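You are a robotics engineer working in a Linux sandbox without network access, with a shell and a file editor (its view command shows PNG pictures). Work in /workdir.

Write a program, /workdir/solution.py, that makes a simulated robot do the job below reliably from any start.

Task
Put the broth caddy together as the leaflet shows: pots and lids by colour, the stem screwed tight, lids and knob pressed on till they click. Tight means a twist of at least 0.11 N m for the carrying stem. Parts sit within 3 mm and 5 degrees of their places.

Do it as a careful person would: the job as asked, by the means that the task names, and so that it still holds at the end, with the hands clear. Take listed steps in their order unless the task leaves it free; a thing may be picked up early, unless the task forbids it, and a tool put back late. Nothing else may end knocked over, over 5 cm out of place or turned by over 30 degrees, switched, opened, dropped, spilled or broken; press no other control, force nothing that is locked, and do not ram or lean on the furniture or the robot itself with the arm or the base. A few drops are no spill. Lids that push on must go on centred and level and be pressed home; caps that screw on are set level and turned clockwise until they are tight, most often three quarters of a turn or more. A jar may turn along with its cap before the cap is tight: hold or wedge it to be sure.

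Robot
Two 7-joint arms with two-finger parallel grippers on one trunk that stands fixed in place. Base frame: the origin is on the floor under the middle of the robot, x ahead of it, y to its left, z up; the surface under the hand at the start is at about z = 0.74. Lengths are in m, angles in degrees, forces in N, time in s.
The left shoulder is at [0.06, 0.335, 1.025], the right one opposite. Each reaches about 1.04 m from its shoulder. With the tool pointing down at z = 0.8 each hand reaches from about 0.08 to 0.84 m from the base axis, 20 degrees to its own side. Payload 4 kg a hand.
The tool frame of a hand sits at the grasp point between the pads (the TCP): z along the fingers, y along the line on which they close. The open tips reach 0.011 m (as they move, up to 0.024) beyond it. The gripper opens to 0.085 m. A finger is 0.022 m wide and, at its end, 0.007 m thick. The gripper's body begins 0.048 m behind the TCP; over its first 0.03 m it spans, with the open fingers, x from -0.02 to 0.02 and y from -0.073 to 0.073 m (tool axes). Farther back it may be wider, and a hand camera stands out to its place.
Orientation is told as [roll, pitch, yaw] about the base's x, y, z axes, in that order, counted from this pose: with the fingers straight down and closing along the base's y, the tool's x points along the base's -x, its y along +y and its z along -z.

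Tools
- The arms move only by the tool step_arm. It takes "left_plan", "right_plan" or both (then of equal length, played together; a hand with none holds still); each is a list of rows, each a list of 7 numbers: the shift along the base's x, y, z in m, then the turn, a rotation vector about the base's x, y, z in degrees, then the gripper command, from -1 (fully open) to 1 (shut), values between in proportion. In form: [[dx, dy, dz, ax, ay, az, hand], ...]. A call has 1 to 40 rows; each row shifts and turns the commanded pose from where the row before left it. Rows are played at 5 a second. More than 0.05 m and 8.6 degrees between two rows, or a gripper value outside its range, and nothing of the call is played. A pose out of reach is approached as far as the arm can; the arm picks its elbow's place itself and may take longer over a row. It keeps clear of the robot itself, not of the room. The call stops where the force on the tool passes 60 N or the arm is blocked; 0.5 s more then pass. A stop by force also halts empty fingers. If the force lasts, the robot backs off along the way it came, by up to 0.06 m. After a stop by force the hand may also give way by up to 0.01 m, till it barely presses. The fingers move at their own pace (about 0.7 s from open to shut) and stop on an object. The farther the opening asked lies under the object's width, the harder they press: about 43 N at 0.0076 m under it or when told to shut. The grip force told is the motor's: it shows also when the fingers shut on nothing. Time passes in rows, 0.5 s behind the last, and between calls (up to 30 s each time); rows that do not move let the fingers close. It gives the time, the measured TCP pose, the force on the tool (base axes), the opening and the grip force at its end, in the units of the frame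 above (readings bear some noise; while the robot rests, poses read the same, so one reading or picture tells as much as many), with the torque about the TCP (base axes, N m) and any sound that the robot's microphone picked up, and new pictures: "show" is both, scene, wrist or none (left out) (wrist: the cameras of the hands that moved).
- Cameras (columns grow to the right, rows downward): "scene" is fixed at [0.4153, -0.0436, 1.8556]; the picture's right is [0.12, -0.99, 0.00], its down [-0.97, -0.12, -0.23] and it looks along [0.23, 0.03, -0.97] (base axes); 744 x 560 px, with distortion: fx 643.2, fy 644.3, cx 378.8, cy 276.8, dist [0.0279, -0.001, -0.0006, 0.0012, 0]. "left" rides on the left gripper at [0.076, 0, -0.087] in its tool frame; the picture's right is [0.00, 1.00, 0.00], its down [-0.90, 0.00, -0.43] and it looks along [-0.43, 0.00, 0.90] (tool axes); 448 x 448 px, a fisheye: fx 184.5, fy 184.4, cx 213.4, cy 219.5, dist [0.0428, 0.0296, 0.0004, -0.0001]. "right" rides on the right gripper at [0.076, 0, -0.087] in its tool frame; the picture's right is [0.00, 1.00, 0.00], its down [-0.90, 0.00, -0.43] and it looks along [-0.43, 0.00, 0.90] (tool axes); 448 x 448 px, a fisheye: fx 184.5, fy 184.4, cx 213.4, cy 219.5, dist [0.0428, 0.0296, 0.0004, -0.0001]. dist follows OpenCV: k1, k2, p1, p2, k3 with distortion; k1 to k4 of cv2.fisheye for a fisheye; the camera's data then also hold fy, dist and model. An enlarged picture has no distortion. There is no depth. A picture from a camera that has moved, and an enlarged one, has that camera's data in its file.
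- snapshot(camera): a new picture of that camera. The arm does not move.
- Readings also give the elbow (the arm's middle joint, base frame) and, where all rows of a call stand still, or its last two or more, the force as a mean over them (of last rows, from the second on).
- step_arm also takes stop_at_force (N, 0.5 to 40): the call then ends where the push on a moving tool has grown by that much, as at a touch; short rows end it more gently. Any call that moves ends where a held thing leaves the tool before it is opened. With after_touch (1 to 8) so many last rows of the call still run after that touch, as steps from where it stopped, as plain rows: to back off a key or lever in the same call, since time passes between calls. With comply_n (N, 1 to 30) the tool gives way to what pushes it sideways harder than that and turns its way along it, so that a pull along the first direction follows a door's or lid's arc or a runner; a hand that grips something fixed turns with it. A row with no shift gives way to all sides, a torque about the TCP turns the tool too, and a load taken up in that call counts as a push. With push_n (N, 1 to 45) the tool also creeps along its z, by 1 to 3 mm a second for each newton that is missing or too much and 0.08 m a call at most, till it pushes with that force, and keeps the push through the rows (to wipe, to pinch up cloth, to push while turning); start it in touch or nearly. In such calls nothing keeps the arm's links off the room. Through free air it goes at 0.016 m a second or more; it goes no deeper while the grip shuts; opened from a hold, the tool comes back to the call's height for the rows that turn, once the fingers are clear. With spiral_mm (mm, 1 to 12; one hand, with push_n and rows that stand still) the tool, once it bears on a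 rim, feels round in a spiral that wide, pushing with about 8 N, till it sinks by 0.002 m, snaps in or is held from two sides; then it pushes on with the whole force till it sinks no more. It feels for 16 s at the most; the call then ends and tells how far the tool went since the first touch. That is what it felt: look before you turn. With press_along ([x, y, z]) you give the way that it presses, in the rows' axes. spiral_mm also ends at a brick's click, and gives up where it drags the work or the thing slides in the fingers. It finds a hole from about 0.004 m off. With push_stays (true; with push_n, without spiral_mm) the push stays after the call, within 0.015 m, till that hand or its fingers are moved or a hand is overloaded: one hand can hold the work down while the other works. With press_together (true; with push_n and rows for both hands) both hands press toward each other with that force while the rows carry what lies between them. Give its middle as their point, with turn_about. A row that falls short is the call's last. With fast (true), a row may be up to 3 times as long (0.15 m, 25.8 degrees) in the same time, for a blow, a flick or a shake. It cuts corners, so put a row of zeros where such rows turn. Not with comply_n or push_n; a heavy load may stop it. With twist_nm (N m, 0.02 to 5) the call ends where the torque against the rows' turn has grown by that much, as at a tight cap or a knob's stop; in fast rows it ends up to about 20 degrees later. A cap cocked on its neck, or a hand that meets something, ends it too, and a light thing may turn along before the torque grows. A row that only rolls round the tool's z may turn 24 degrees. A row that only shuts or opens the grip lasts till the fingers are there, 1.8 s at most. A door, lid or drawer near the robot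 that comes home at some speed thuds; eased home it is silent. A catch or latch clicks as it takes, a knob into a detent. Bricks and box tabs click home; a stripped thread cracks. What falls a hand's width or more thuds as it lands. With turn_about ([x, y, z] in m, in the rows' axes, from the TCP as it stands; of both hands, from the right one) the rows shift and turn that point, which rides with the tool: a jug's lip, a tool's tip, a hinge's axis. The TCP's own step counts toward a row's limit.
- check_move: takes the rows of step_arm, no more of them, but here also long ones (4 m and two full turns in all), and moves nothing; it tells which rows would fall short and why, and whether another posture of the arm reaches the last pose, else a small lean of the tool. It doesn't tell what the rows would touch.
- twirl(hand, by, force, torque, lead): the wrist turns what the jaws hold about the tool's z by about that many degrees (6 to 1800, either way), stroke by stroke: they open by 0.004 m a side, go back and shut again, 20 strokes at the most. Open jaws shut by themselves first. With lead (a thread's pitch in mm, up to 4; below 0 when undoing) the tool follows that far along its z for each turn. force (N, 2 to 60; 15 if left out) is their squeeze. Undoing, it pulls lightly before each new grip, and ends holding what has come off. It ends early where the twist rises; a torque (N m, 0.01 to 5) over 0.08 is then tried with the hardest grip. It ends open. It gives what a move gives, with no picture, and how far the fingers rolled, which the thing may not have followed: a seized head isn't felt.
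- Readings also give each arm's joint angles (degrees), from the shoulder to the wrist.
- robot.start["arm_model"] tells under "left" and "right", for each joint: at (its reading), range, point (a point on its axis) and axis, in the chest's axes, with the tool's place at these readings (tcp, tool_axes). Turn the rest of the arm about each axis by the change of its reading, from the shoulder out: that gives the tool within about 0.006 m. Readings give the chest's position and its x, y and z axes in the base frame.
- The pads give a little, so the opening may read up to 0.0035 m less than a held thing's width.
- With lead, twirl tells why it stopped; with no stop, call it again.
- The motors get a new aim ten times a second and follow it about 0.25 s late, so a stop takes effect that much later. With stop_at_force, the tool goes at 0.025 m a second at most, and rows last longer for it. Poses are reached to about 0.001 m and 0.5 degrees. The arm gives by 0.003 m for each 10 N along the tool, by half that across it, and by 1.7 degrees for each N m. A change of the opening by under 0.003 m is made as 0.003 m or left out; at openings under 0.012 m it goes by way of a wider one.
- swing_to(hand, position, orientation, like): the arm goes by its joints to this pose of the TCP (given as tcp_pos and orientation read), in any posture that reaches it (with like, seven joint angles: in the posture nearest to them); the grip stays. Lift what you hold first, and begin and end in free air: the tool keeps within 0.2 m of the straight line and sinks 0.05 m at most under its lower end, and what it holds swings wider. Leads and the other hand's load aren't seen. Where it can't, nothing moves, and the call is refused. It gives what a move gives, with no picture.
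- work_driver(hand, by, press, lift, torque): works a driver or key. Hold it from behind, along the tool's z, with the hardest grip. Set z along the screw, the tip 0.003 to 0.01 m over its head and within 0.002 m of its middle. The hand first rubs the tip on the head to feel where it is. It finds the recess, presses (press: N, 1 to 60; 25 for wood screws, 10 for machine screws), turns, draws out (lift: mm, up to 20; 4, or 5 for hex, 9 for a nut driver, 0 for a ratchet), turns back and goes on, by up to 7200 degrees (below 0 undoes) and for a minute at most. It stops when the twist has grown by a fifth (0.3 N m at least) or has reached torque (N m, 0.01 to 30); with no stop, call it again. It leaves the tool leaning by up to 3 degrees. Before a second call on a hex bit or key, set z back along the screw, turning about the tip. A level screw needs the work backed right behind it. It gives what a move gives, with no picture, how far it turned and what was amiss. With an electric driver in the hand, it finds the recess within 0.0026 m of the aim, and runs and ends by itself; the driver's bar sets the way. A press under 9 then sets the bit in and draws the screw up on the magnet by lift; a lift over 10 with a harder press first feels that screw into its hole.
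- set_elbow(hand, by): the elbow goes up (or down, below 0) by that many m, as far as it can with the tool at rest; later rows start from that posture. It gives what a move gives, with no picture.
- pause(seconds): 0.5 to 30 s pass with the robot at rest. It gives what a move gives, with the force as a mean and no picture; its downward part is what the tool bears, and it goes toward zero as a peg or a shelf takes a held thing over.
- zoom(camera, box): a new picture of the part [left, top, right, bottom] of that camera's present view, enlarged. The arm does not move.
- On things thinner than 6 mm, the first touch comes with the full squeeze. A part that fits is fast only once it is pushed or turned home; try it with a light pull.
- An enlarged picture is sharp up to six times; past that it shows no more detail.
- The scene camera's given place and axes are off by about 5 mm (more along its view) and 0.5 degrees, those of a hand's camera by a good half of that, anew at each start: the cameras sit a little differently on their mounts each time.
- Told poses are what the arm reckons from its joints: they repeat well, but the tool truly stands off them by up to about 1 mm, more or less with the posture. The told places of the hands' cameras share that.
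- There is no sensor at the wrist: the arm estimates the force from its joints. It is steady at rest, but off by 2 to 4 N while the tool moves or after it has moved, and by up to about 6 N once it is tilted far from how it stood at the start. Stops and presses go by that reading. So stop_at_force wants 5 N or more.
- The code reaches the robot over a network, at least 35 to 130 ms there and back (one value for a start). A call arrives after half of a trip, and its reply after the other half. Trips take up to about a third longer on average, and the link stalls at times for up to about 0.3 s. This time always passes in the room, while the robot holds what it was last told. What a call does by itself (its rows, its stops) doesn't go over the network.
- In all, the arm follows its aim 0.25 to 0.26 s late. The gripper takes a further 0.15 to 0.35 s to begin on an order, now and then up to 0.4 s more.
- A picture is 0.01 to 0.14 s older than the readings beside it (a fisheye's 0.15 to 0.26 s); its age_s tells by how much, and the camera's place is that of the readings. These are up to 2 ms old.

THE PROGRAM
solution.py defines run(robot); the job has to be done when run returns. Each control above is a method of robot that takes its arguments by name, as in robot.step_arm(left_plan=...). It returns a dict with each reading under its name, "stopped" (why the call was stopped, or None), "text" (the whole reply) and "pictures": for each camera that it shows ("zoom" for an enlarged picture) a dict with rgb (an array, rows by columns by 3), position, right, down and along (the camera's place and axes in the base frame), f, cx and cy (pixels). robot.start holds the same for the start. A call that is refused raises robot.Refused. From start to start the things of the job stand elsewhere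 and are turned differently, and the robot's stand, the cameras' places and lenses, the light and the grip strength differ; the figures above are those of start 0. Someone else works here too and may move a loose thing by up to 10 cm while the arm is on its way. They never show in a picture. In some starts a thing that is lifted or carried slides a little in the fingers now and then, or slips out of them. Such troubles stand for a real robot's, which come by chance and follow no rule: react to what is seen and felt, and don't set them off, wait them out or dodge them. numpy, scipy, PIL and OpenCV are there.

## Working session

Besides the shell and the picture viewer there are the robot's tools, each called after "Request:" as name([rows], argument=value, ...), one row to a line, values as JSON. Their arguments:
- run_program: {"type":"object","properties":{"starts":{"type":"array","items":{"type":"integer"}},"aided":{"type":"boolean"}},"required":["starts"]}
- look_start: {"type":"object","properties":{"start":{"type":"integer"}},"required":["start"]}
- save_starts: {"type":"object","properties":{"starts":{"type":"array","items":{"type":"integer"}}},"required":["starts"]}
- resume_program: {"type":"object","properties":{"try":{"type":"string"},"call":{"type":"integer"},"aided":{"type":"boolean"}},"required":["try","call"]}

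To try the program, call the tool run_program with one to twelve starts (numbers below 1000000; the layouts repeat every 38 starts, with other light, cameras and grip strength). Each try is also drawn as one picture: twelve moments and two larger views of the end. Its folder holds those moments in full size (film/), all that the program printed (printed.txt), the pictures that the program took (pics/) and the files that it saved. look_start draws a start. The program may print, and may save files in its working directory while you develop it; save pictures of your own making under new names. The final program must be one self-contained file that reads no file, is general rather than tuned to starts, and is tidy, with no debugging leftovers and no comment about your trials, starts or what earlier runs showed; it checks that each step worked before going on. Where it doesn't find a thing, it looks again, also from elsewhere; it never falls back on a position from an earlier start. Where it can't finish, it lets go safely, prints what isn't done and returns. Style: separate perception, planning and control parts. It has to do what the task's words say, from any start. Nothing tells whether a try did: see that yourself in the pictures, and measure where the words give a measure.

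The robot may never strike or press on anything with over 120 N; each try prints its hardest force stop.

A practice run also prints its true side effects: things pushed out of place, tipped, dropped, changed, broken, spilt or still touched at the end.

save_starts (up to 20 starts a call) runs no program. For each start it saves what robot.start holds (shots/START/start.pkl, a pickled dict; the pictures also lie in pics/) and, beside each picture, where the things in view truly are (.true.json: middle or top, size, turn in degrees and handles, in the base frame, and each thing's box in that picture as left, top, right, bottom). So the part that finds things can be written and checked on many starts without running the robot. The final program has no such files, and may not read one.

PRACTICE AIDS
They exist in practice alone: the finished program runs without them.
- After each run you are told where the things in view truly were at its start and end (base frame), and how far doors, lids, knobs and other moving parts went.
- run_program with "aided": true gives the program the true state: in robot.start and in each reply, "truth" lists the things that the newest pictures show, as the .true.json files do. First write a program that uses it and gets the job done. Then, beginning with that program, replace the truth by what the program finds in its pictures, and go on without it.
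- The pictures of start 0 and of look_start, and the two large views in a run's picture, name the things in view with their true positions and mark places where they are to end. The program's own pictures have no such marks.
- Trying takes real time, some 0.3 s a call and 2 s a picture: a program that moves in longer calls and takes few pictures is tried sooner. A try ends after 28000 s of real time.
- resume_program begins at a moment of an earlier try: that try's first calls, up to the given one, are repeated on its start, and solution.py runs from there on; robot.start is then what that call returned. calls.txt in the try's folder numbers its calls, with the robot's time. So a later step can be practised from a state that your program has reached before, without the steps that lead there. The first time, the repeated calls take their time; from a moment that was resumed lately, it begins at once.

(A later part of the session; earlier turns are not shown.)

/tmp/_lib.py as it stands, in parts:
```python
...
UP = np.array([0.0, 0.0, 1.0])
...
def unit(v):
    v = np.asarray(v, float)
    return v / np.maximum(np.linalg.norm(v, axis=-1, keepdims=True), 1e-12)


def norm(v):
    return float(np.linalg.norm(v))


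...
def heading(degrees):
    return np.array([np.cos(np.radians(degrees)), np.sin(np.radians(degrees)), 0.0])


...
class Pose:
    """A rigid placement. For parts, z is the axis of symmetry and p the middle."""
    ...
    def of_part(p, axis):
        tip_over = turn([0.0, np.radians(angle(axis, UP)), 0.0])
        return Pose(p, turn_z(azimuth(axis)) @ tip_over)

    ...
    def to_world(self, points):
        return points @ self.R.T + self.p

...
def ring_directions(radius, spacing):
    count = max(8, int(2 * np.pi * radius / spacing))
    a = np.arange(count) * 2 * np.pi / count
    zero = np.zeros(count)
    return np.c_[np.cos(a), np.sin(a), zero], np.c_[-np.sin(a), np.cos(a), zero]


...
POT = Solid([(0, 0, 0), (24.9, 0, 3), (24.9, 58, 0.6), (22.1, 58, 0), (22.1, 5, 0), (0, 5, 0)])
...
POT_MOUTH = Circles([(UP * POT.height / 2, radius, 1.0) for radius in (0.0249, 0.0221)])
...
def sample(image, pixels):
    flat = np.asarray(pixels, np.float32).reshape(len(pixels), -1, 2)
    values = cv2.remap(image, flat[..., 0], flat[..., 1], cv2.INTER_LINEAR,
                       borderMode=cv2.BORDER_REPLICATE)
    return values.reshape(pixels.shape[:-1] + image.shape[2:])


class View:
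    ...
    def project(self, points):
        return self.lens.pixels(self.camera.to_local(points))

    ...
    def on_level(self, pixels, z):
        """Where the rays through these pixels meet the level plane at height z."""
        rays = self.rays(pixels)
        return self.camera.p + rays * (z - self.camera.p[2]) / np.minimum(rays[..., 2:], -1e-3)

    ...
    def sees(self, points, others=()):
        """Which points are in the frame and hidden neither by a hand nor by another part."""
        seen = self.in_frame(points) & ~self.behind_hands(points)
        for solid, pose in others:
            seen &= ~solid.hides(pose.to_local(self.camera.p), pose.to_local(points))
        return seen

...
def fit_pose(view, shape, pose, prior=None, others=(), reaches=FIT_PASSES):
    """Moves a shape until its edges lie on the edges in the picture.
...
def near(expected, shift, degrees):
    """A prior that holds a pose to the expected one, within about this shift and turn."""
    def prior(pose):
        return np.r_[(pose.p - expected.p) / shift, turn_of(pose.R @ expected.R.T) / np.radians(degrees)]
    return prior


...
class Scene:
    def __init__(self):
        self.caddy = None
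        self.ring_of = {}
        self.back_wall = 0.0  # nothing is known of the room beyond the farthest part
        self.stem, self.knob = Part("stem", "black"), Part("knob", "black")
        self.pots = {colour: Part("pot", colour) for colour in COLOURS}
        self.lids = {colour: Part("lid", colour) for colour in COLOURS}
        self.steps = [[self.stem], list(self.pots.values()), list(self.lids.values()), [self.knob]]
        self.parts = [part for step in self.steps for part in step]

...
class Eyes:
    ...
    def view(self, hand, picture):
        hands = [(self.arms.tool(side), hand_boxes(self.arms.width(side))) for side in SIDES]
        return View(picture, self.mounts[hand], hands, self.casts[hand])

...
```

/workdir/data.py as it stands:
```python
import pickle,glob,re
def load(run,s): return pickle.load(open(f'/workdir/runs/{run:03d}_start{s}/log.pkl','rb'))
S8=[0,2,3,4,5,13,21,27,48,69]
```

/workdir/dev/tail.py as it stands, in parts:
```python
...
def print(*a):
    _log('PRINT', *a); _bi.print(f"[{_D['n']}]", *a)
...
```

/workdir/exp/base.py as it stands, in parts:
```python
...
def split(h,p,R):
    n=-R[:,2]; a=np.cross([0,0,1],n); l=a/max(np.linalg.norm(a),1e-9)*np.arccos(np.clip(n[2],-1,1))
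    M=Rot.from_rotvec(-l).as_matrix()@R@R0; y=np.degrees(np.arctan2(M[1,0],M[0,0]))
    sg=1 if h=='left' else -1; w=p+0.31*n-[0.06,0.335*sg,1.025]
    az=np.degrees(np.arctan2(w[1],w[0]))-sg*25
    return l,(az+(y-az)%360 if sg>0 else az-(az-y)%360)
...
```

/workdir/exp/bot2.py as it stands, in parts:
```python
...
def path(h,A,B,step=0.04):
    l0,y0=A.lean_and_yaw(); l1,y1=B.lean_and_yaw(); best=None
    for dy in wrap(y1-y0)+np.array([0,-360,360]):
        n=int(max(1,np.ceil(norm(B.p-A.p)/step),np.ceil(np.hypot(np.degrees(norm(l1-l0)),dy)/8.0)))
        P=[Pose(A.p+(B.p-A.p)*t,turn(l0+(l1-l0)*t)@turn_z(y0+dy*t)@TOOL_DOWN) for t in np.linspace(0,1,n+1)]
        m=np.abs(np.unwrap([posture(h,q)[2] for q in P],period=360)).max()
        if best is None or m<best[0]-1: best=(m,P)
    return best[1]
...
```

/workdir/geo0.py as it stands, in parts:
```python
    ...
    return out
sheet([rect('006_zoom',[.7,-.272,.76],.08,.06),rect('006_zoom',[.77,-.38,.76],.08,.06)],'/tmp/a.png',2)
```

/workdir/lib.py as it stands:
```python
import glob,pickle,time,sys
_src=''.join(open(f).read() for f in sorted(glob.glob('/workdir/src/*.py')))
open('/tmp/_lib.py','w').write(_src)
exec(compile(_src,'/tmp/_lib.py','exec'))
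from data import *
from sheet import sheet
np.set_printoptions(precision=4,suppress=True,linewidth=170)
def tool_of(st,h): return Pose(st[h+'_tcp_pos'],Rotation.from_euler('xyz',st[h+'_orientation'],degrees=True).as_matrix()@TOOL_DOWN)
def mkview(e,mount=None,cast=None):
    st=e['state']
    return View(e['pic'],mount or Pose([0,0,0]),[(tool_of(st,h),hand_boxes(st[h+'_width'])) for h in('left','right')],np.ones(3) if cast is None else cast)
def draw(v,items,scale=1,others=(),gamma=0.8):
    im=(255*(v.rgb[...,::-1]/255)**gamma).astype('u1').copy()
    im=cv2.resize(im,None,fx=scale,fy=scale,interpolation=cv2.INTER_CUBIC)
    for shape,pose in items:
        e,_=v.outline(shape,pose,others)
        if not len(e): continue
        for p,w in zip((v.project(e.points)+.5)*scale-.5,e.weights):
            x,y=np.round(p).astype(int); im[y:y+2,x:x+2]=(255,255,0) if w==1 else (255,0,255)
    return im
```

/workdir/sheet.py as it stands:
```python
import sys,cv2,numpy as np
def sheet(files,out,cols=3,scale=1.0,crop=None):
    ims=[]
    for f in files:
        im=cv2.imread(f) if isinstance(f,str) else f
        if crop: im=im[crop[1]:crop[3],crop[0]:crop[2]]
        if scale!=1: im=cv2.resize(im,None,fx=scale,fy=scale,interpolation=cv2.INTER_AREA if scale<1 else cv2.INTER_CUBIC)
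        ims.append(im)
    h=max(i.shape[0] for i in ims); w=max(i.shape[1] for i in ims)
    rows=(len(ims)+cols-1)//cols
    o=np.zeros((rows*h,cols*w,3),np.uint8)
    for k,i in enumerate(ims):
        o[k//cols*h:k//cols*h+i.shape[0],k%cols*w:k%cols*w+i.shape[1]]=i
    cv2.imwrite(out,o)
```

```bash
cd /workdir && for s in 2 21 32; do echo == $s; grep -E "measure_load|is_home|< calibrate|heard|spiral" runs/010_start$s/log.txt | cut -c1-215 | head -24; done
```

```text
== 2
  10   18.4 < calibrate [-0.0013  0.0027 -0.0001] [ 0.0578 -0.0862 -0.0147] caddy [ 0.592  -0.0668  0.766 ] tilt 0.0@0 ERR [ 1.  -0.8  0. ] truetilt 0 yaw -86.0 cpu 1.6
  36   68.2 < calibrate [-0.0007 -0.0036 -0.0042] [-0.063   0.0577  0.0325] caddy [ 0.592  -0.0673  0.766 ] tilt 0.0@0 ERR [ 1.  -1.3  0. ] truetilt 0 yaw -86.0 cpu 1.5
  56  113.3  < measure_load held [0.0137 0.0003 0.027 ] [-0.8675  0.0153 -0.4971] -> [ 0.3719 -0.0784  0.8242] tilt 0.9@-69 ERR [ 0.9 -0.4 -0.8] truetilt 1 yaw 40.0 sup 0.90 vis 0.87 cpu 0.1
  73  141.6  < measure_load held [0.0006 0.0012 0.018 ] [-0.0113 -0.0112 -0.9999] -> [ 0.5939 -0.0683  0.8622] tilt 1.0@173 ERR [-0.1 -1.3 -0.8] truetilt 0 yaw -22.0 sup 0.64 vis 0.83 cpu 1.0
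  93  288.3  < is_home True stem [ 0.5922 -0.0675  0.8102] tilt 0.3@-175 ERR [ 1.2 -1.5 -0.8] truetilt 0 yaw -20.0 seat [ 0.592  -0.0672  0.8105] sup 0.89 vis 1.00 cpu 0.1
 113  326.6  < measure_load held [0.0002 0.     0.025 ] [ 0.0054 -0.0012 -1.    ] -> [ 0.6112 -0.0033  0.834 ] tilt 0.2@-76 ERR [ 1.2 -1.3 -0. ] truetilt 0 yaw -169.0 sup 0.86 vis 0.96 cpu 0.1
 121  336.0  < is_home True blue pot [ 0.6106 -0.0022  0.7723] tilt 0.3@156 ERR [ 0.6 -1.2 -0.7] truetilt 0 yaw -169.0 seat [ 0.6103 -0.0023  0.773 ] sup 0.88 vis 1.00 cpu 0.1
 132  353.2  < measure_load held [-0.0021  0.0006  0.024 ] [ 0.1288 -0.0042 -0.9917] -> [ 0.659  -0.0645  0.8356] tilt 0.4@108 ERR [ 1.  -0.5 -0.4] truetilt 0 yaw -166.0 sup 0.87 vis 0.96 cpu 0.1
 140  362.7  < is_home True green pot [ 0.6605 -0.0646  0.7731] tilt 1.0@135 ERR [ 1.5 -0.6  0.1] truetilt 0 yaw -166.0 seat [ 0.6593 -0.0642  0.773 ] sup 0.81 vis 1.00 cpu 0.1
 151  381.5  < measure_load held [0.0018 0.0005 0.024 ] [-0.1243 -0.0023 -0.9922] -> [ 0.6161 -0.1301  0.8351] tilt 0.4@93 ERR [ 1.1 -0.1  0.1] truetilt 0 yaw 141.0 sup 0.91 vis 0.98 cpu 0.1
 159  391.0  < is_home True yellow pot [ 0.6157 -0.1306  0.7727] tilt 0.6@-150 ERR [ 0.7 -0.6 -0.3] truetilt 0 yaw 141.0 seat [ 0.6157 -0.1292  0.773 ] sup 0.93 vis 1.00 cpu 0.1
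 170  408.0  < measure_load held [0.0009 0.0005 0.0308] [-0.001   0.0008 -1.    ] -> [ 0.541  -0.1088  0.8283] tilt 0.2@-171 ERR [ 1.  -0.8  0.3] truetilt 0 yaw -154.0 sup 0.85 vis 0.96 cpu 1.4
 178  419.0  < is_home True red pot [ 0.5409 -0.1085  0.7725] tilt 0.5@176 ERR [ 1.9 -1.5 -0.5] truetilt 0 yaw -154.0 seat [ 0.5401 -0.1088  0.773 ] sup 0.86 vis 1.00 cpu 0.1
 193  448.4  < measure_load held [ 0.0002 -0.0004  0.0244] [ 0.0011  0.0009 -1.    ] -> [ 0.5368 -0.031   0.8349] tilt 0.3@131 ERR [ 0.8 -1.  -0.1] truetilt 0 yaw -62.0 sup 0.87 vis 0.98 cpu 0.1
 201  457.9  < is_home True white pot [ 0.5374 -0.0301  0.7729] tilt 0.4@-57 ERR [ 0.4 -1.1 -0.1] truetilt 0 yaw -62.0 seat [ 0.5365 -0.0303  0.773 ] sup 0.96 vis 1.00 cpu 0.1
 212  476.1  < measure_load held [0.0031 0.002  0.0304] [-0.0042 -0.0076 -1.    ] -> [ 0.5409 -0.0311  0.8528] tilt 0.4@138 ERR [ 0.9 -1.1 -0.2] truetilt 0 yaw -128.0 sup 0.88 vis 0.79 cpu 0.1
 219  485.2     .step_ R 4r {'push_n': 25} -> [ 0.5355 -0.028   0.8362] [-0.7, 0.2, -168.1] F[-5.9, -5.6, 23.9] w0.0209  heard: snap
 227  496.2  < measure_load held [-0.0035  0.002   0.0273] [ 0.0241 -0.0047 -0.9997] -> [0.3695 0.0754 0.7988] tilt 1.0@68 ERR [ 0.5 -4.6 -4.2] truetilt 0 yaw -72.0 sup 0.62 vis 0.73 cpu 1.6
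== 21
  10   17.8 < calibrate [ 0.0005  0.0001 -0.0009] [ 0.0037 -0.1063 -0.0536] caddy [ 0.5871 -0.0571  0.766 ] tilt 0.0@0 ERR [ 0.1 -0.1  0. ] truetilt 0 yaw -97.0 cpu 1.5
  36   66.5 < calibrate [-0.0001 -0.0013 -0.0008] [ 0.1842  0.0003 -0.0029] caddy [ 0.5869 -0.0592  0.766 ] tilt 0.0@0 ERR [-0.1 -2.2  0. ] truetilt 0 yaw -97.0 cpu 1.6
  63  121.7  < measure_load held [0.0142 0.0006 0.0247] [-0.9638  0.0138 -0.2663] -> [ 0.3692 -0.0797  0.7912] tilt 89.7@71 ERR [ 0.2  0.3 -0.8] truetilt 90 yaw 161.0 sup 0.91 vis 0.87 cpu 0.1
  77  149.1  < measure_load held [-0.0098 -0.0008  0.0324] [ 0.7129 -0.0082 -0.7012] -> [0.3684 0.0006 0.8245] tilt 0.6@175 ERR [-0.6 -0.4 -1.5] truetilt 0 yaw -57.0 sup 0.86 vis 1.00 cpu 0.1
  93  171.1  < measure_load held [-0.0006  0.0009  0.0178] [-0.0013 -0.0009 -1.    ] -> [ 0.5867 -0.0604  0.8622] tilt 0.2@173 ERR [-0.3 -2.4  0.2] truetilt 0 yaw -148.0 sup 0.83 vis 0.85 cpu 0.1
 116  318.8  < is_home True stem [ 0.587  -0.0615  0.81  ] tilt 0.2@145 ERR [-0.  -2.5 -1. ] truetilt 0 yaw -147.0 seat [ 0.5865 -0.0591  0.8105] sup 0.88 vis 1.00 cpu 0.1
 128  342.6  < measure_load held [ 0.0039 -0.0003  0.0294] [-0.2428 -0.0131 -0.97  ] -> [ 0.541  -0.0134  0.834 ] tilt 1.3@-125 ERR [-0.  -0.4  0. ] truetilt 1 yaw 28.0 sup 0.88 vis 0.98 cpu 0.1
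 136  351.7  < is_home True white pot [ 0.5392 -0.0127  0.7723] tilt 0.1@177 ERR [ 0.2  0.3 -0.7] truetilt 0 yaw 28.0 seat [ 0.5397 -0.013   0.773 ] sup 0.97 vis 1.00 cpu 0.1
 147  370.2  < measure_load held [-0.0066  0.0007  0.0381] [ 0.0148 -0.0092 -0.9998] -> [ 0.6112 -0.003   0.8207] tilt 1.2@40 ERR [-2.8 -2.  -6.3] truetilt 7 yaw -162.0 sup 0.60 vis 0.98 cpu 1.5
 155  380.4  < is_home True blue pot [0.6197 0.0004 0.7733] tilt 0.9@125 ERR [ 0.7 -1.6  0.3] truetilt 0 yaw -164.0 seat [0.6177 0.0004 0.773 ] sup 0.63 vis 1.00 cpu 0.1
 171  406.1  < measure_load held [-0.0019  0.0006  0.0229] [ 0.1297 -0.0052 -0.9915] -> [ 0.6555 -0.0708  0.8368] tilt 0.4@73 ERR [ 0.5 -0.8 -0.2] truetilt 1 yaw -50.0 sup 0.88 vis 0.97 cpu 0.1
 179  415.5  < is_home True green pot [ 0.6566 -0.0703  0.7732] tilt 0.7@155 ERR [ 0.6 -1.3  0.2] truetilt 0 yaw -50.0 seat [ 0.6556 -0.0694  0.773 ] sup 0.88 vis 1.00 cpu 0.1
 190  433.8  < measure_load held [0.0013 0.0001 0.0258] [-0.1433 -0.0009 -0.9897] -> [ 0.599  -0.1262  0.8324] tilt 0.7@-121 ERR [ 0.  -1.2 -1.6] truetilt 0 yaw -178.0 sup 0.76 vis 0.99 cpu 1.5
 198  444.4  < is_home True yellow pot [ 0.6003 -0.1247  0.7725] tilt 0.5@173 ERR [ 0.3 -0.7 -0.5] truetilt 0 yaw -178.0 seat [ 0.5998 -0.1247  0.773 ] sup 0.83 vis 1.00 cpu 0.1
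 209  461.0  < measure_load held [0.0007 0.0003 0.0241] [ 0.0011 -0.0035 -1.    ] -> [ 0.5312 -0.0888  0.8342] tilt 0.2@24 ERR [0.2 0.2 0.2] truetilt 0 yaw -117.0 sup 0.89 vis 0.98 cpu 0.1
 217  469.9  < is_home True red pot [ 0.5302 -0.0892  0.7729] tilt 0.5@145 ERR [ 0.2 -1.2 -0.1] truetilt 0 yaw -117.0 seat [ 0.53   -0.0886  0.773 ] sup 0.66 vis 1.00 cpu 0.1
 229  490.2  < measure_load held [ 0.0009 -0.0004  0.0298] [-0.0011 -0.0106 -0.9999] -> [ 0.5422 -0.0119  0.854 ] tilt 0.8@-167 ERR [ 0.2 -1.9 -0. ] truetilt 1 yaw 172.0 sup 0.84 vis 0.83 cpu 0.1
 236  498.7     .step_ R 4r {'push_n': 25} -> [ 0.5429 -0.0122  0.8363] [-0.1, 0.1, -97.4] F[-5.5, -3.5, 22.8] w0.0208  heard: snap
 245  509.6  < measure_load held [-0.0029 -0.0001  0.0266] [ 0.0218 -0.0097 -0.9997] -> [0.3703 0.0782 0.8001] tilt 0.9@67 ERR [-1.7 -3.8 -2.9] truetilt 0 yaw 159.0 sup 0.62 vis 0.79 cpu 1.6
== 32
  10   17.4 < calibrate [-0.002   0.0004  0.0052] [-0.2802  0.1304  0.0956] caddy [ 0.5673 -0.053   0.766 ] tilt 0.0@0 ERR [-0.7  1.   0. ] truetilt 0 yaw -84.0 cpu 1.5
  28   51.4 < calibrate [-0.0006 -0.0008 -0.0024] [0.0376 0.1077 0.0614] caddy [ 0.5672 -0.0528  0.766 ] tilt 0.0@0 ERR [-0.8  1.2  0. ] truetilt 0 yaw -84.0 cpu 1.5
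  48   92.7  < measure_load held [-0.      0.0003  0.0183] [ 0.0045 -0.003  -1.    ] -> [ 0.3699 -0.0796  0.8232] tilt 0.2@33 ERR [-1.1  0.4  0.2] truetilt 0 yaw -70.0 sup 0.81 vis 0.96 cpu 0.1
  65  117.6  < measure_load held [-0.0015 -0.0009  0.0175] [ 0.0054  0.0062 -1.    ] -> [ 0.5649 -0.0535  0.863 ] tilt 0.8@-0 ERR [-0.1  0.5  1. ] truetilt 1 yaw -120.0 sup 0.61 vis 0.84 cpu 1.0
  85  259.7  < is_home True stem [ 0.5664 -0.0539  0.8105] tilt 0.2@132 ERR [-0.6  1.1 -0.5] truetilt 0 yaw -117.0 seat [ 0.567  -0.0535  0.8105] sup 0.90 vis 1.00 cpu 0.1
  97  280.9  < measure_load held [0.0008 0.0002 0.024 ] [ 0.0044  0.0031 -1.    ] -> [ 0.5082 -0.0203  0.8355] tilt 0.3@-99 ERR [-0.8  0.7  0.5] truetilt 0 yaw 178.0 sup 0.87 vis 0.98 cpu 0.1
 105  289.6  < is_home True white pot [ 0.5083 -0.0205  0.7719] tilt 0.1@-30 ERR [-1.7  1.5 -1.1] truetilt 0 yaw 177.0 seat [ 0.5086 -0.0212  0.773 ] sup 0.93 vis 1.00 cpu 0.1
 116  307.1  < measure_load held [ 0.0004 -0.0003  0.0249] [ 0.0113  0.0025 -0.9999] -> [0.5815 0.0121 0.8343] tilt 0.9@34 ERR [-0.5  1.1  0.3] truetilt 1 yaw -102.0 sup 0.86 vis 0.98 cpu 0.1
 124  315.5  < is_home False blue pot [0.5807 0.012  0.7724] tilt 0.5@161 ERR [-0.3  1.  -0.6] truetilt 0 yaw -106.0 seat [0.5804 0.0115 0.773 ] sup 0.54 vis 1.00 cpu 0.1
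 168  391.6  < measure_load held [ 0.0009 -0.0001  0.0237] [-0.0006 -0.0006 -1.    ] -> [ 0.6334 -0.0467  0.8352] tilt 0.2@-23 ERR [-0.6  0.3  0.2] truetilt 0 yaw -2.0 sup 0.92 vis 0.96 cpu 0.1
 176  400.4  < is_home True green pot [ 0.6337 -0.0466  0.7729] tilt 0.6@119 ERR [-0.3  0.4 -0.1] truetilt 0 yaw -2.0 seat [ 0.6329 -0.0468  0.773 ] sup 0.87 vis 1.00 cpu 0.1
 187  418.2  < measure_load held [0.0046 0.0008 0.0284] [-0.2586  0.0007 -0.966 ] -> [ 0.5935 -0.1142  0.835 ] tilt 0.3@-74 ERR [-1.5  0.8 -1. ] truetilt 0 yaw 94.0 sup 0.88 vis 0.98 cpu 0.1
 195  427.1  < is_home True yellow pot [ 0.5935 -0.1142  0.7727] tilt 0.1@-133 ERR [-1.5  1.8 -0.3] truetilt 0 yaw 94.0 seat [ 0.5932 -0.1159  0.773 ] sup 0.95 vis 1.00 cpu 0.1
 214  461.9  < measure_load held [ 0.0095 -0.0001  0.0276] [-0.4948 -0.0008 -0.869 ] -> [ 0.3695 -0.0789  0.8081] tilt 0.5@5 ERR [0.5 0.1 0.1] truetilt 179 yaw -110.0 sup 0.75 vis 0.99 cpu 1.3
 296  602.7  < measure_load held [0.0006 0.0008 0.024 ] [-0.004   0.0022 -1.    ] -> [ 0.5156 -0.0987  0.8351] tilt 0.2@154 ERR [-1.4  1.3 -0.9] truetilt 180 yaw -150.0 sup 0.77 vis 0.96 cpu 1.3
 303  612.0  < is_home True red pot [ 0.5167 -0.0988  0.7718] tilt 0.2@11 ERR [-1.3  0.2 -1.2] truetilt 180 yaw -150.0 seat [ 0.5168 -0.0986  0.773 ] sup 0.69 vis 1.00 cpu 0.1
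```

```bash
cd /workdir && awk '$1>=192 && $1<=222' runs/010_start32/log.txt | cut -c1-330
```

```text
 192  424.8     .step_ L 5r {'stop_at_force': 7} -> [ 0.592  -0.1184  0.8015] [-0.1, -15.0, 56.3] F[0.8, -0.9, 2.6] w0.0496 STOP[stopped in row 5 (left hand): the force on the tool changed by as much as was asked; the commanded pose now lies on the row's line, as far along as the tool got] 
 192  424.8  > let_go ['left']
 193  426.0     .step_ L 1r  -> [ 0.5919 -0.1184  0.8013] [-0.1, -15.0, 56.2] F[0.9, -1.0, 2.1] w0.0624  
 194  427.1     .step_ L 3r  -> [ 0.5798 -0.1312  0.8689] [-0.1, -15.0, 56.2] F[0.2, -2.0, -0.4] w0.0624  
 195  427.1  < is_home True yellow pot [ 0.5935 -0.1142  0.7727] tilt 0.1@-133 ERR [-1.5  1.8 -0.3] truetilt 0 yaw 94.0 seat [ 0.5932 -0.1159  0.773 ] sup 0.95 vis 1.00 cpu 0.1
 195  427.1 ==== advance red pot
 195  427.1 > approach ['red pot']
 195  427.1  < transfer red pot left held [0.     0.     0.0242] slant 0 pick [0.609  0.1529 0.8011] lean 0 yaw 68 place [ 0.5161 -0.0998  0.7972] lean 0 yaw 46 goal None cost 0.4 cpu 0.1
 196  430.4    .step_ L 12r  -> [0.6094 0.1529 0.8706] [0.0, 0.0, 68.3] F[0.6, -0.6, 0.5] w0.0665  
 197  430.4  < track_part red pot [0.6089 0.1531 0.7757] tilt 0.2@63 ERR [-1.1  1.1 -1.3] truetilt 0 yaw -90.0 sup 0.94 vis 1.00 cpu 1.1
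 197  430.4  < transfer red pot left held [0.     0.     0.0242] slant 0 pick [0.609  0.1532 0.7999] lean 0 yaw 72 place [ 0.5161 -0.0998  0.7972] lean 0 yaw 46 goal None cost 0.2 cpu 0.0
 197  430.4 > pick_up []
 198  432.5    .step_ L 2r  -> [0.6087 0.1529 0.8551] [0.2, 0.4, 72.3] F[2.0, 0.1, -0.1] w0.0665  
 199  435.5    .step_ L 7r {'stop_at_force': 12} -> [0.6089 0.1525 0.8002] [-0.3, 0.0, 72.2] F[2.1, 0.3, 1.3] w0.0665  
 200  437.3    .step_ L 1r  -> [0.609  0.1528 0.8006] [-0.3, 0.0, 72.2] F[2.0, -0.2, 2.2] w0.0496  
 201  438.3    .step_ L 2r  -> [0.6089 0.1536 0.8402] [0.2, 0.4, 72.2] F[1.1, -0.6, 0.3] w0.0496  
 201  438.3 > put_in []
 202  439.4    .step_ L 15r  -> [0.6092 0.1538 0.9329] [0.3, 0.4, 72.2] F[1.4, -2.4, -1.2] w0.0175 STOP[stopped in row 4 (left hand): the held thing left the tool; the commanded pose is now the measured one] 
 202  439.4 !  put_in it slipped out of the fingers
 202  439.4 PRINT red pot: it slipped out of the fingers
 202  439.4 ==== advance red pot
 202  439.4 > find_again ['red pot']
 203  441.2    .step_ L 6r  -> [0.6086 0.1526 0.9595] [0.1, -0.1, 89.9] F[2.9, -1.4, 0.7] w0.0  
 203  441.2  > find_parts ['red pot']
 205  441.2   < track_part red pot [0.6697 0.1442 0.774 ] tilt 90.0@172 ERR [-1.3  1.2  1. ] truetilt 90 yaw -98.0 sup 0.92 vis 1.00 cpu 1.0
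 205  441.2  < find_parts missing [] cpu 2.0
 205  441.2 > approach ['red pot']
 205  441.2  < transfer red pot left held [0.0116 0.     0.0202] slant 38 pick [0.6468 0.1471 0.7772] lean 53 yaw 169 place [0.3716 0.0773 0.7921] lean 38 yaw 120 goal 0 cost 7.5 cpu 0.3
 206  447.5    .step_ L 17r  -> [0.5911 0.1509 0.8194] [-11.1, 52.1, 163.3] F[3.1, 1.2, 0.2] w0.066  
 207  447.5  < track_part red pot [0.6681 0.1435 0.7726] tilt 90.3@172 ERR [-2.9  0.5 -0.4] truetilt 90 yaw -98.0 sup 0.80 vis 1.00 cpu 1.1
 207  447.5  < transfer red pot left held [0.0095 0.     0.0264] slant 30 pick [0.6406 0.1466 0.7774] lean 61 yaw 166 place [0.3725 0.0757 0.7966] lean 30 yaw 120 goal 0 cost 6.7 cpu 0.2
 207  447.5 > pick_up []
 208  449.9    .step_ L 2r  -> [0.5928 0.1482 0.8048] [-19.7, 58.9, 154.8] F[1.4, 0.0, -0.9] w0.066  
 209  452.9    .step_ L 7r {'stop_at_force': 12} -> [0.6405 0.1462 0.7762] [-19.7, 58.8, 154.8] F[-0.3, 0.6, -1.1] w0.066  
 210  453.8    .step_ L 2r  -> [0.6408 0.1474 0.7779] [-19.7, 58.8, 154.8] F[1.3, 0.2, -1.4] w0.066  
 211  455.8    .step_ L 1r  -> [0.6407 0.1472 0.778 ] [-19.7, 58.9, 154.9] F[1.6, 0.6, -1.3] w0.0492  
 212  456.7    .step_ L 2r  -> [0.64   0.1461 0.8171] [-18.9, 58.9, 155.5] F[1.2, 0.8, -1.5] w0.0492  
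 212  456.7 > put_down ['left']
 213  461.9    .step_ L 21r  -> [ 0.3744 -0.0817  0.8367] [0.3, -30.1, 149.7] F[2.1, -1.1, 1.5] w0.0492  
 214  461.9  < measure_load held [ 0.0095 -0.0001  0.0276] [-0.4948 -0.0008 -0.869 ] -> [ 0.3695 -0.0789  0.8081] tilt 0.5@5 ERR [0.5 0.1 0.1] truetilt 179 yaw -110.0 sup 0.75 vis 0.99 cpu 1.3
 215  464.3    .step_ L 2r  -> [ 0.3748 -0.0828  0.8225] [-0.4, -29.6, 150.0] F[1.9, -1.3, 0.7] w0.0492  
 216  466.3    .step_ L 5r {'stop_at_force': 7} -> [ 0.3744 -0.0826  0.7976] [0.2, -29.7, 150.2] F[1.2, -1.2, 2.7] w0.0492 STOP[stopped in row 4 (left hand): the force on the tool changed by as much as was asked; the commanded pose now lies on the row's line, as far along as the tool got] 
 216  466.3  > let_go ['left']
 217  467.4     .step_ L 1r  -> [ 0.3749 -0.083   0.7976] [0.2, -29.7, 150.3] F[1.6, -1.8, 2.6] w0.0624  
 218  468.6     .step_ L 3r  -> [ 0.405  -0.1003  0.859 ] [0.2, -29.6, 150.3] F[1.3, -1.8, 1.1] w0.0624  
 219  468.6  < track_part red pot [ 0.3699 -0.0803  0.7679] tilt 0.3@170 ERR [-0.1  0.7 -1.1] truetilt 180 yaw -109.0 sup 0.72 vis 1.00 cpu 1.2
 219  468.6 ==== advance blue pot
 219  468.6 > find_again ['blue pot']
 220  473.5    .step_ L 15r  -> [0.5799 0.012  0.9598] [-0.3, 0.0, 90.0] F[0.5, -0.1, -0.4] w0.0624  
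 220  473.5  > find_parts ['blue pot']
 222  473.5   < track_part blue pot None TRUE [0.581, 0.011, 0.773] sup 0.37 vis 0.38 cpu 0.8
 222  473.5  < find_parts missing ['blue pot'] cpu 1.7
```

```bash
cd /workdir && cat >> lib.py <<'E'

def views(run,s):
    V=pickle.load(open(f'/workdir/runs/{run:03d}_start{s}/log.pkl','rb'))['views']
    return {v['n']:v for v in V}
def vw(e):
    pic=dict(e['pic']); pic['rgb']=cv2.imdecode(np.frombuffer(e['png'],'u1'),1)
    return mkview(dict(pic=pic,state=e['state']),Pose(*e['mount']),e['cast'])
def scene_at(e):
    sc=Scene(); d=e['scene']
    if d['caddy']: sc.caddy=Pose(*d['caddy'])
    sc.ring_of=d['ring_of']; sc.back_wall=d['back_wall']
    for p in sc.parts:
        for k,v in d['parts'][p.name].items(): setattr(p,k,Pose(*v) if isinstance(v,tuple) and k=='pose' else v)
    return sc
def part_of(sc,name): return next(p for p in sc.parts if p.name==name)
def grid(ims,cols=4,size=380,labels=None,path='/tmp/a.png'):
    out=[]
    for i,im in enumerate(ims):
        k=size/max(im.shape[:2]); im=cv2.resize(im,None,fx=k,fy=k,interpolation=cv2.INTER_AREA if k<1 else cv2.INTER_CUBIC)
        t=np.zeros((size,size,3),'u1'); t[:im.shape[0],:im.shape[1]]=im[:size,:size]
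        if labels: cv2.putText(t,str(labels[i]),(4,16),0,.5,(0,0,0),3); cv2.putText(t,str(labels[i]),(4,16),0,.5,(0,255,255),1)
        out.append(t)
    while len(out)%cols: out.append(np.zeros_like(out[0]))
    cv2.imwrite(path,np.vstack([np.hstack(out[i:i+cols]) for i in range(0,len(out),cols)]))
E
cat > show.py <<'E'
"""show.py run:start:n,n,... ..."""
from lib import *
ims=[];lab=[]
for a in sys.argv[1:]:
    r,s,ns=a.split(':'); V=views(int(r),int(s))
    for n in ns.split(','):
        e=V[int(n)]; ims.append(draw(vw(e),[])); lab.append(f"{s}:{n} {e['label']}")
grid(ims,min(4,len(ims)),380 if len(ims)>3 else 448,lab)
E
python show.py 10:32:205,207,214,219,296,303,124 10:21:147,155,217 10:2:212,47
```

```text
(no output)
```

View /tmp/a.png

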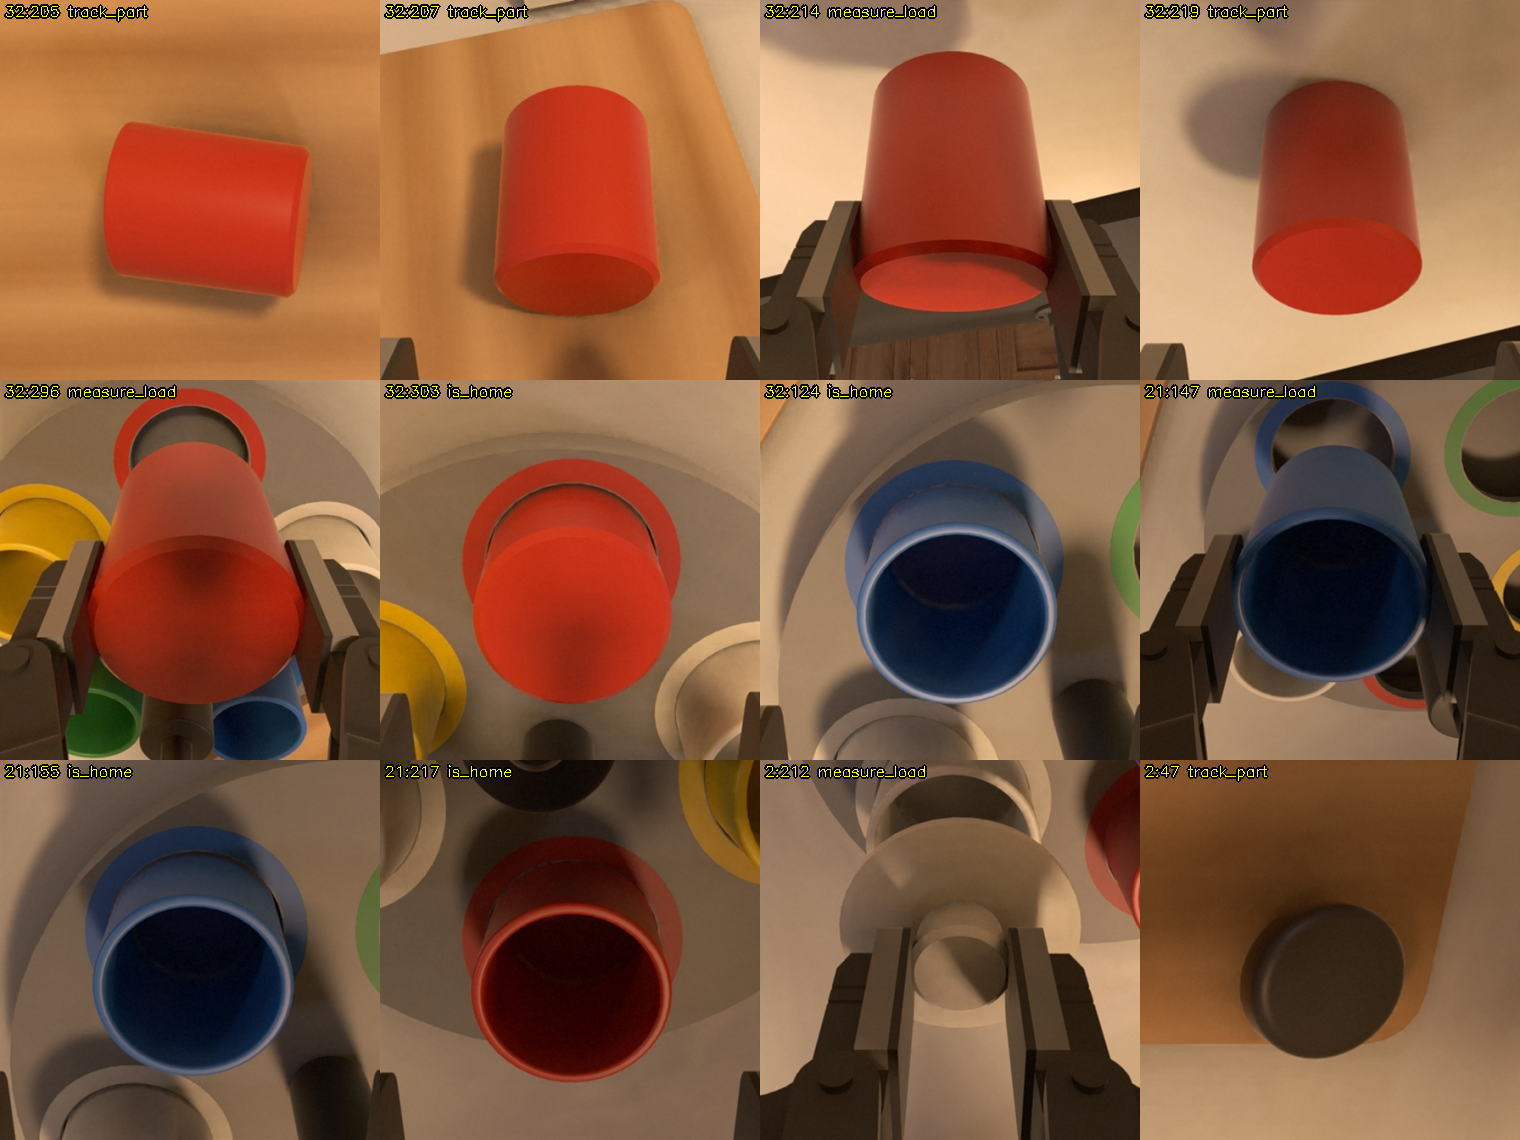

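```bash
cd /workdir && cat > /tmp/d1.py <<'E'
import sys; sys.path.insert(0,'/workdir')
from lib import *
def hollow(view,pose):
    end=np.sign((view.camera.p-pose.p)@pose.axis)
    out=ring_directions(1.0,0.15)[0]
    def tone(radii):
        pts=pose.to_world(np.concatenate([r*out for r in radii])+end*UP*POT.height/2)
        pts=pts[view.sees(pts)]
        return sample(view.smooth,view.project(pts)).sum(axis=1)
    d=tone((0.006,0.012,0.016,0.019)); r=tone((0.0235,))
    f=abs(unit(view.camera.p-pose.p-end*pose.axis*.029)@pose.axis)
    return np.round([np.median(d)/np.median(r),np.percentile(d,20)/np.median(r),np.percentile(d,10)/np.percentile(d,90),f],2)
for s in (2,21,32):
    V=views(10,s)
    for n,e in V.items():
        if e['label'] not in('track_part','is_home','measure_load'): continue
        v=vw(e); c=v.on_level(v.size[None]/2,0.78)[0]
        best=None
        for name,t in e['truth'].items():
            if 'broth pot' in name:
                px=v.project(np.array(t['centre'])[None])[0]
                d=norm(px-v.size/2)
                if d<60 and (best is None or d<best[0]): best=(d,name,t)
        if not best: continue
        _,name,t=best
        if t['tilt'] not in (0,1,179,180,90): continue
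        ax=UP if t['tilt']!=90 else heading(172)
        f=fit_pose(v,POT_MOUTH,Pose.of_part(t['centre'],ax),near(Pose.of_part(t['centre'],ax),.002,1))
        print(s,n,e['label'][:7],name[:6],t['tilt'],hollow(v,f.pose),round(f.support,2))
E
python /tmp/d1.py | sort -k4,4 -k5,5 | cut -c1-70 | paste - - 
```

```text
2 113 measure blue b 0 [0.14 0.1  0.44 0.75] 0.8	2 121 is_home blue b 0 [0.17 0.11 0.25 0.9 ] 0.87
21 155 is_home blue b 0 [0.09 0.07 0.3  0.9 ] 0.64	32 116 measure blue b 1 [0.19 0.15 0.46 0.73] 0.69
32 124 is_home blue b 0 [0.09 0.08 0.37 0.9 ] 0.54	2 123 track_p green  0 [0.1  0.08 0.21 0.95] 0.93
2 132 measure green  0 [0.24 0.17 0.3  0.83] 0.76	2 14 track_p green  0 [0.17 0.14 0.34 0.99] 0.97
2 140 is_home green  0 [0.1  0.07 0.32 0.95] 0.8	21 14 track_p green  0 [0.22 0.11 0.25 0.92] 0.97
21 157 track_p green  0 [0.08 0.05 0.28 0.94] 0.88	21 160 track_p green  0 [0.13 0.1  0.28 0.95] 0.95
21 162 track_p green  0 [0.12 0.07 0.21 0.94] 0.94	21 179 is_home green  0 [0.09 0.05 0.2  0.94] 0.88
32 168 measure green  0 [0.18 0.12 0.21 0.72] 0.87	32 176 is_home green  0 [0.12 0.09 0.25 0.89] 0.87
21 171 measure green  1 [0.1  0.06 0.24 0.82] 0.76	2 16 track_p red br 0 [0.18 0.16 0.56 0.95] 0.85
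2 161 track_p red br 0 [0.14 0.11 0.52 0.9 ] 0.66	2 170 measure red br 0 [0.39 0.32 0.48 0.77] 0.77
2 178 is_home red br 0 [0.17 0.14 0.42 0.91] 0.86	21 16 track_p red br 0 [0.16 0.14 0.45 0.96] 0.86
21 200 track_p red br 0 [0.12 0.09 0.44 0.9 ] 0.6	21 209 measure red br 0 [0.3  0.22 0.48 0.74] 0.71
21 217 is_home red br 0 [0.13 0.09 0.44 0.89] 0.66	21 229 measure red br 0 [0.19 0.16 0.12 0.74] 0.5
32 16 track_p red br 0 [0.18 0.15 0.55 0.95] 0.83	32 197 track_p red br 0 [0.41 0.21 0.38 0.89] 0.95
32 205 track_p red br 90 [1.   0.97 0.91 0.06] 0.65	32 207 track_p red br 90 [0.96 0.91 0.87 0.41] 0.53
32 214 measure red br 179 [1.17 1.11 0.68 0.28] 0.54	32 219 track_p red br 180 [1.03 0.99 0.92 0.57] 0.57
32 287 track_p red br 180 [1.1  1.05 0.85 0.89] 0.64	32 296 measure red br 180 [1.19 1.04 0.67 0.73] 0.62
32 303 is_home red br 180 [0.87 0.75 0.7  0.89] 0.68	2 181 track_p white  0 [0.42 0.28 0.49 0.84] 0.92
2 184 track_p white  0 [0.36 0.23 0.46 0.89] 0.8	2 193 measure white  0 [0.35 0.28 0.45 0.73] 0.7
2 201 is_home white  0 [0.34 0.21 0.43 0.89] 0.96	21 136 is_home white  0 [0.36 0.29 0.56 0.75] 0.97
32 105 is_home white  0 [0.31 0.24 0.43 0.9 ] 0.93	32 88 track_p white  0 [0.49 0.34 0.49 0.89] 0.97
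32 97 measure white  0 [0.44 0.39 0.61 0.73] 0.78	21 128 measure white  1 [0.39 0.22 0.33 0.55] 0.82
2 142 track_p yellow 0 [0.28 0.23 0.5  0.83] 0.87	2 15 track_p yellow 0 [0.28 0.23 0.47 0.81] 0.9
2 151 measure yellow 0 [0.41 0.38 0.68 0.65] 0.85	2 159 is_home yellow 0 [0.29 0.21 0.52 0.83] 0.93
21 15 track_p yellow 0 [0.28 0.22 0.45 0.79] 0.9	21 181 track_p yellow 0 [0.26 0.2  0.45 0.82] 0.87
21 190 measure yellow 0 [0.36 0.33 0.71 0.64] 0.82	21 198 is_home yellow 0 [0.26 0.19 0.51 0.81] 0.84
32 187 measure yellow 0 [0.42 0.31 0.42 0.53] 0.79	32 195 is_home yellow 0 [0.42 0.34 0.54 0.75] 0.95
```

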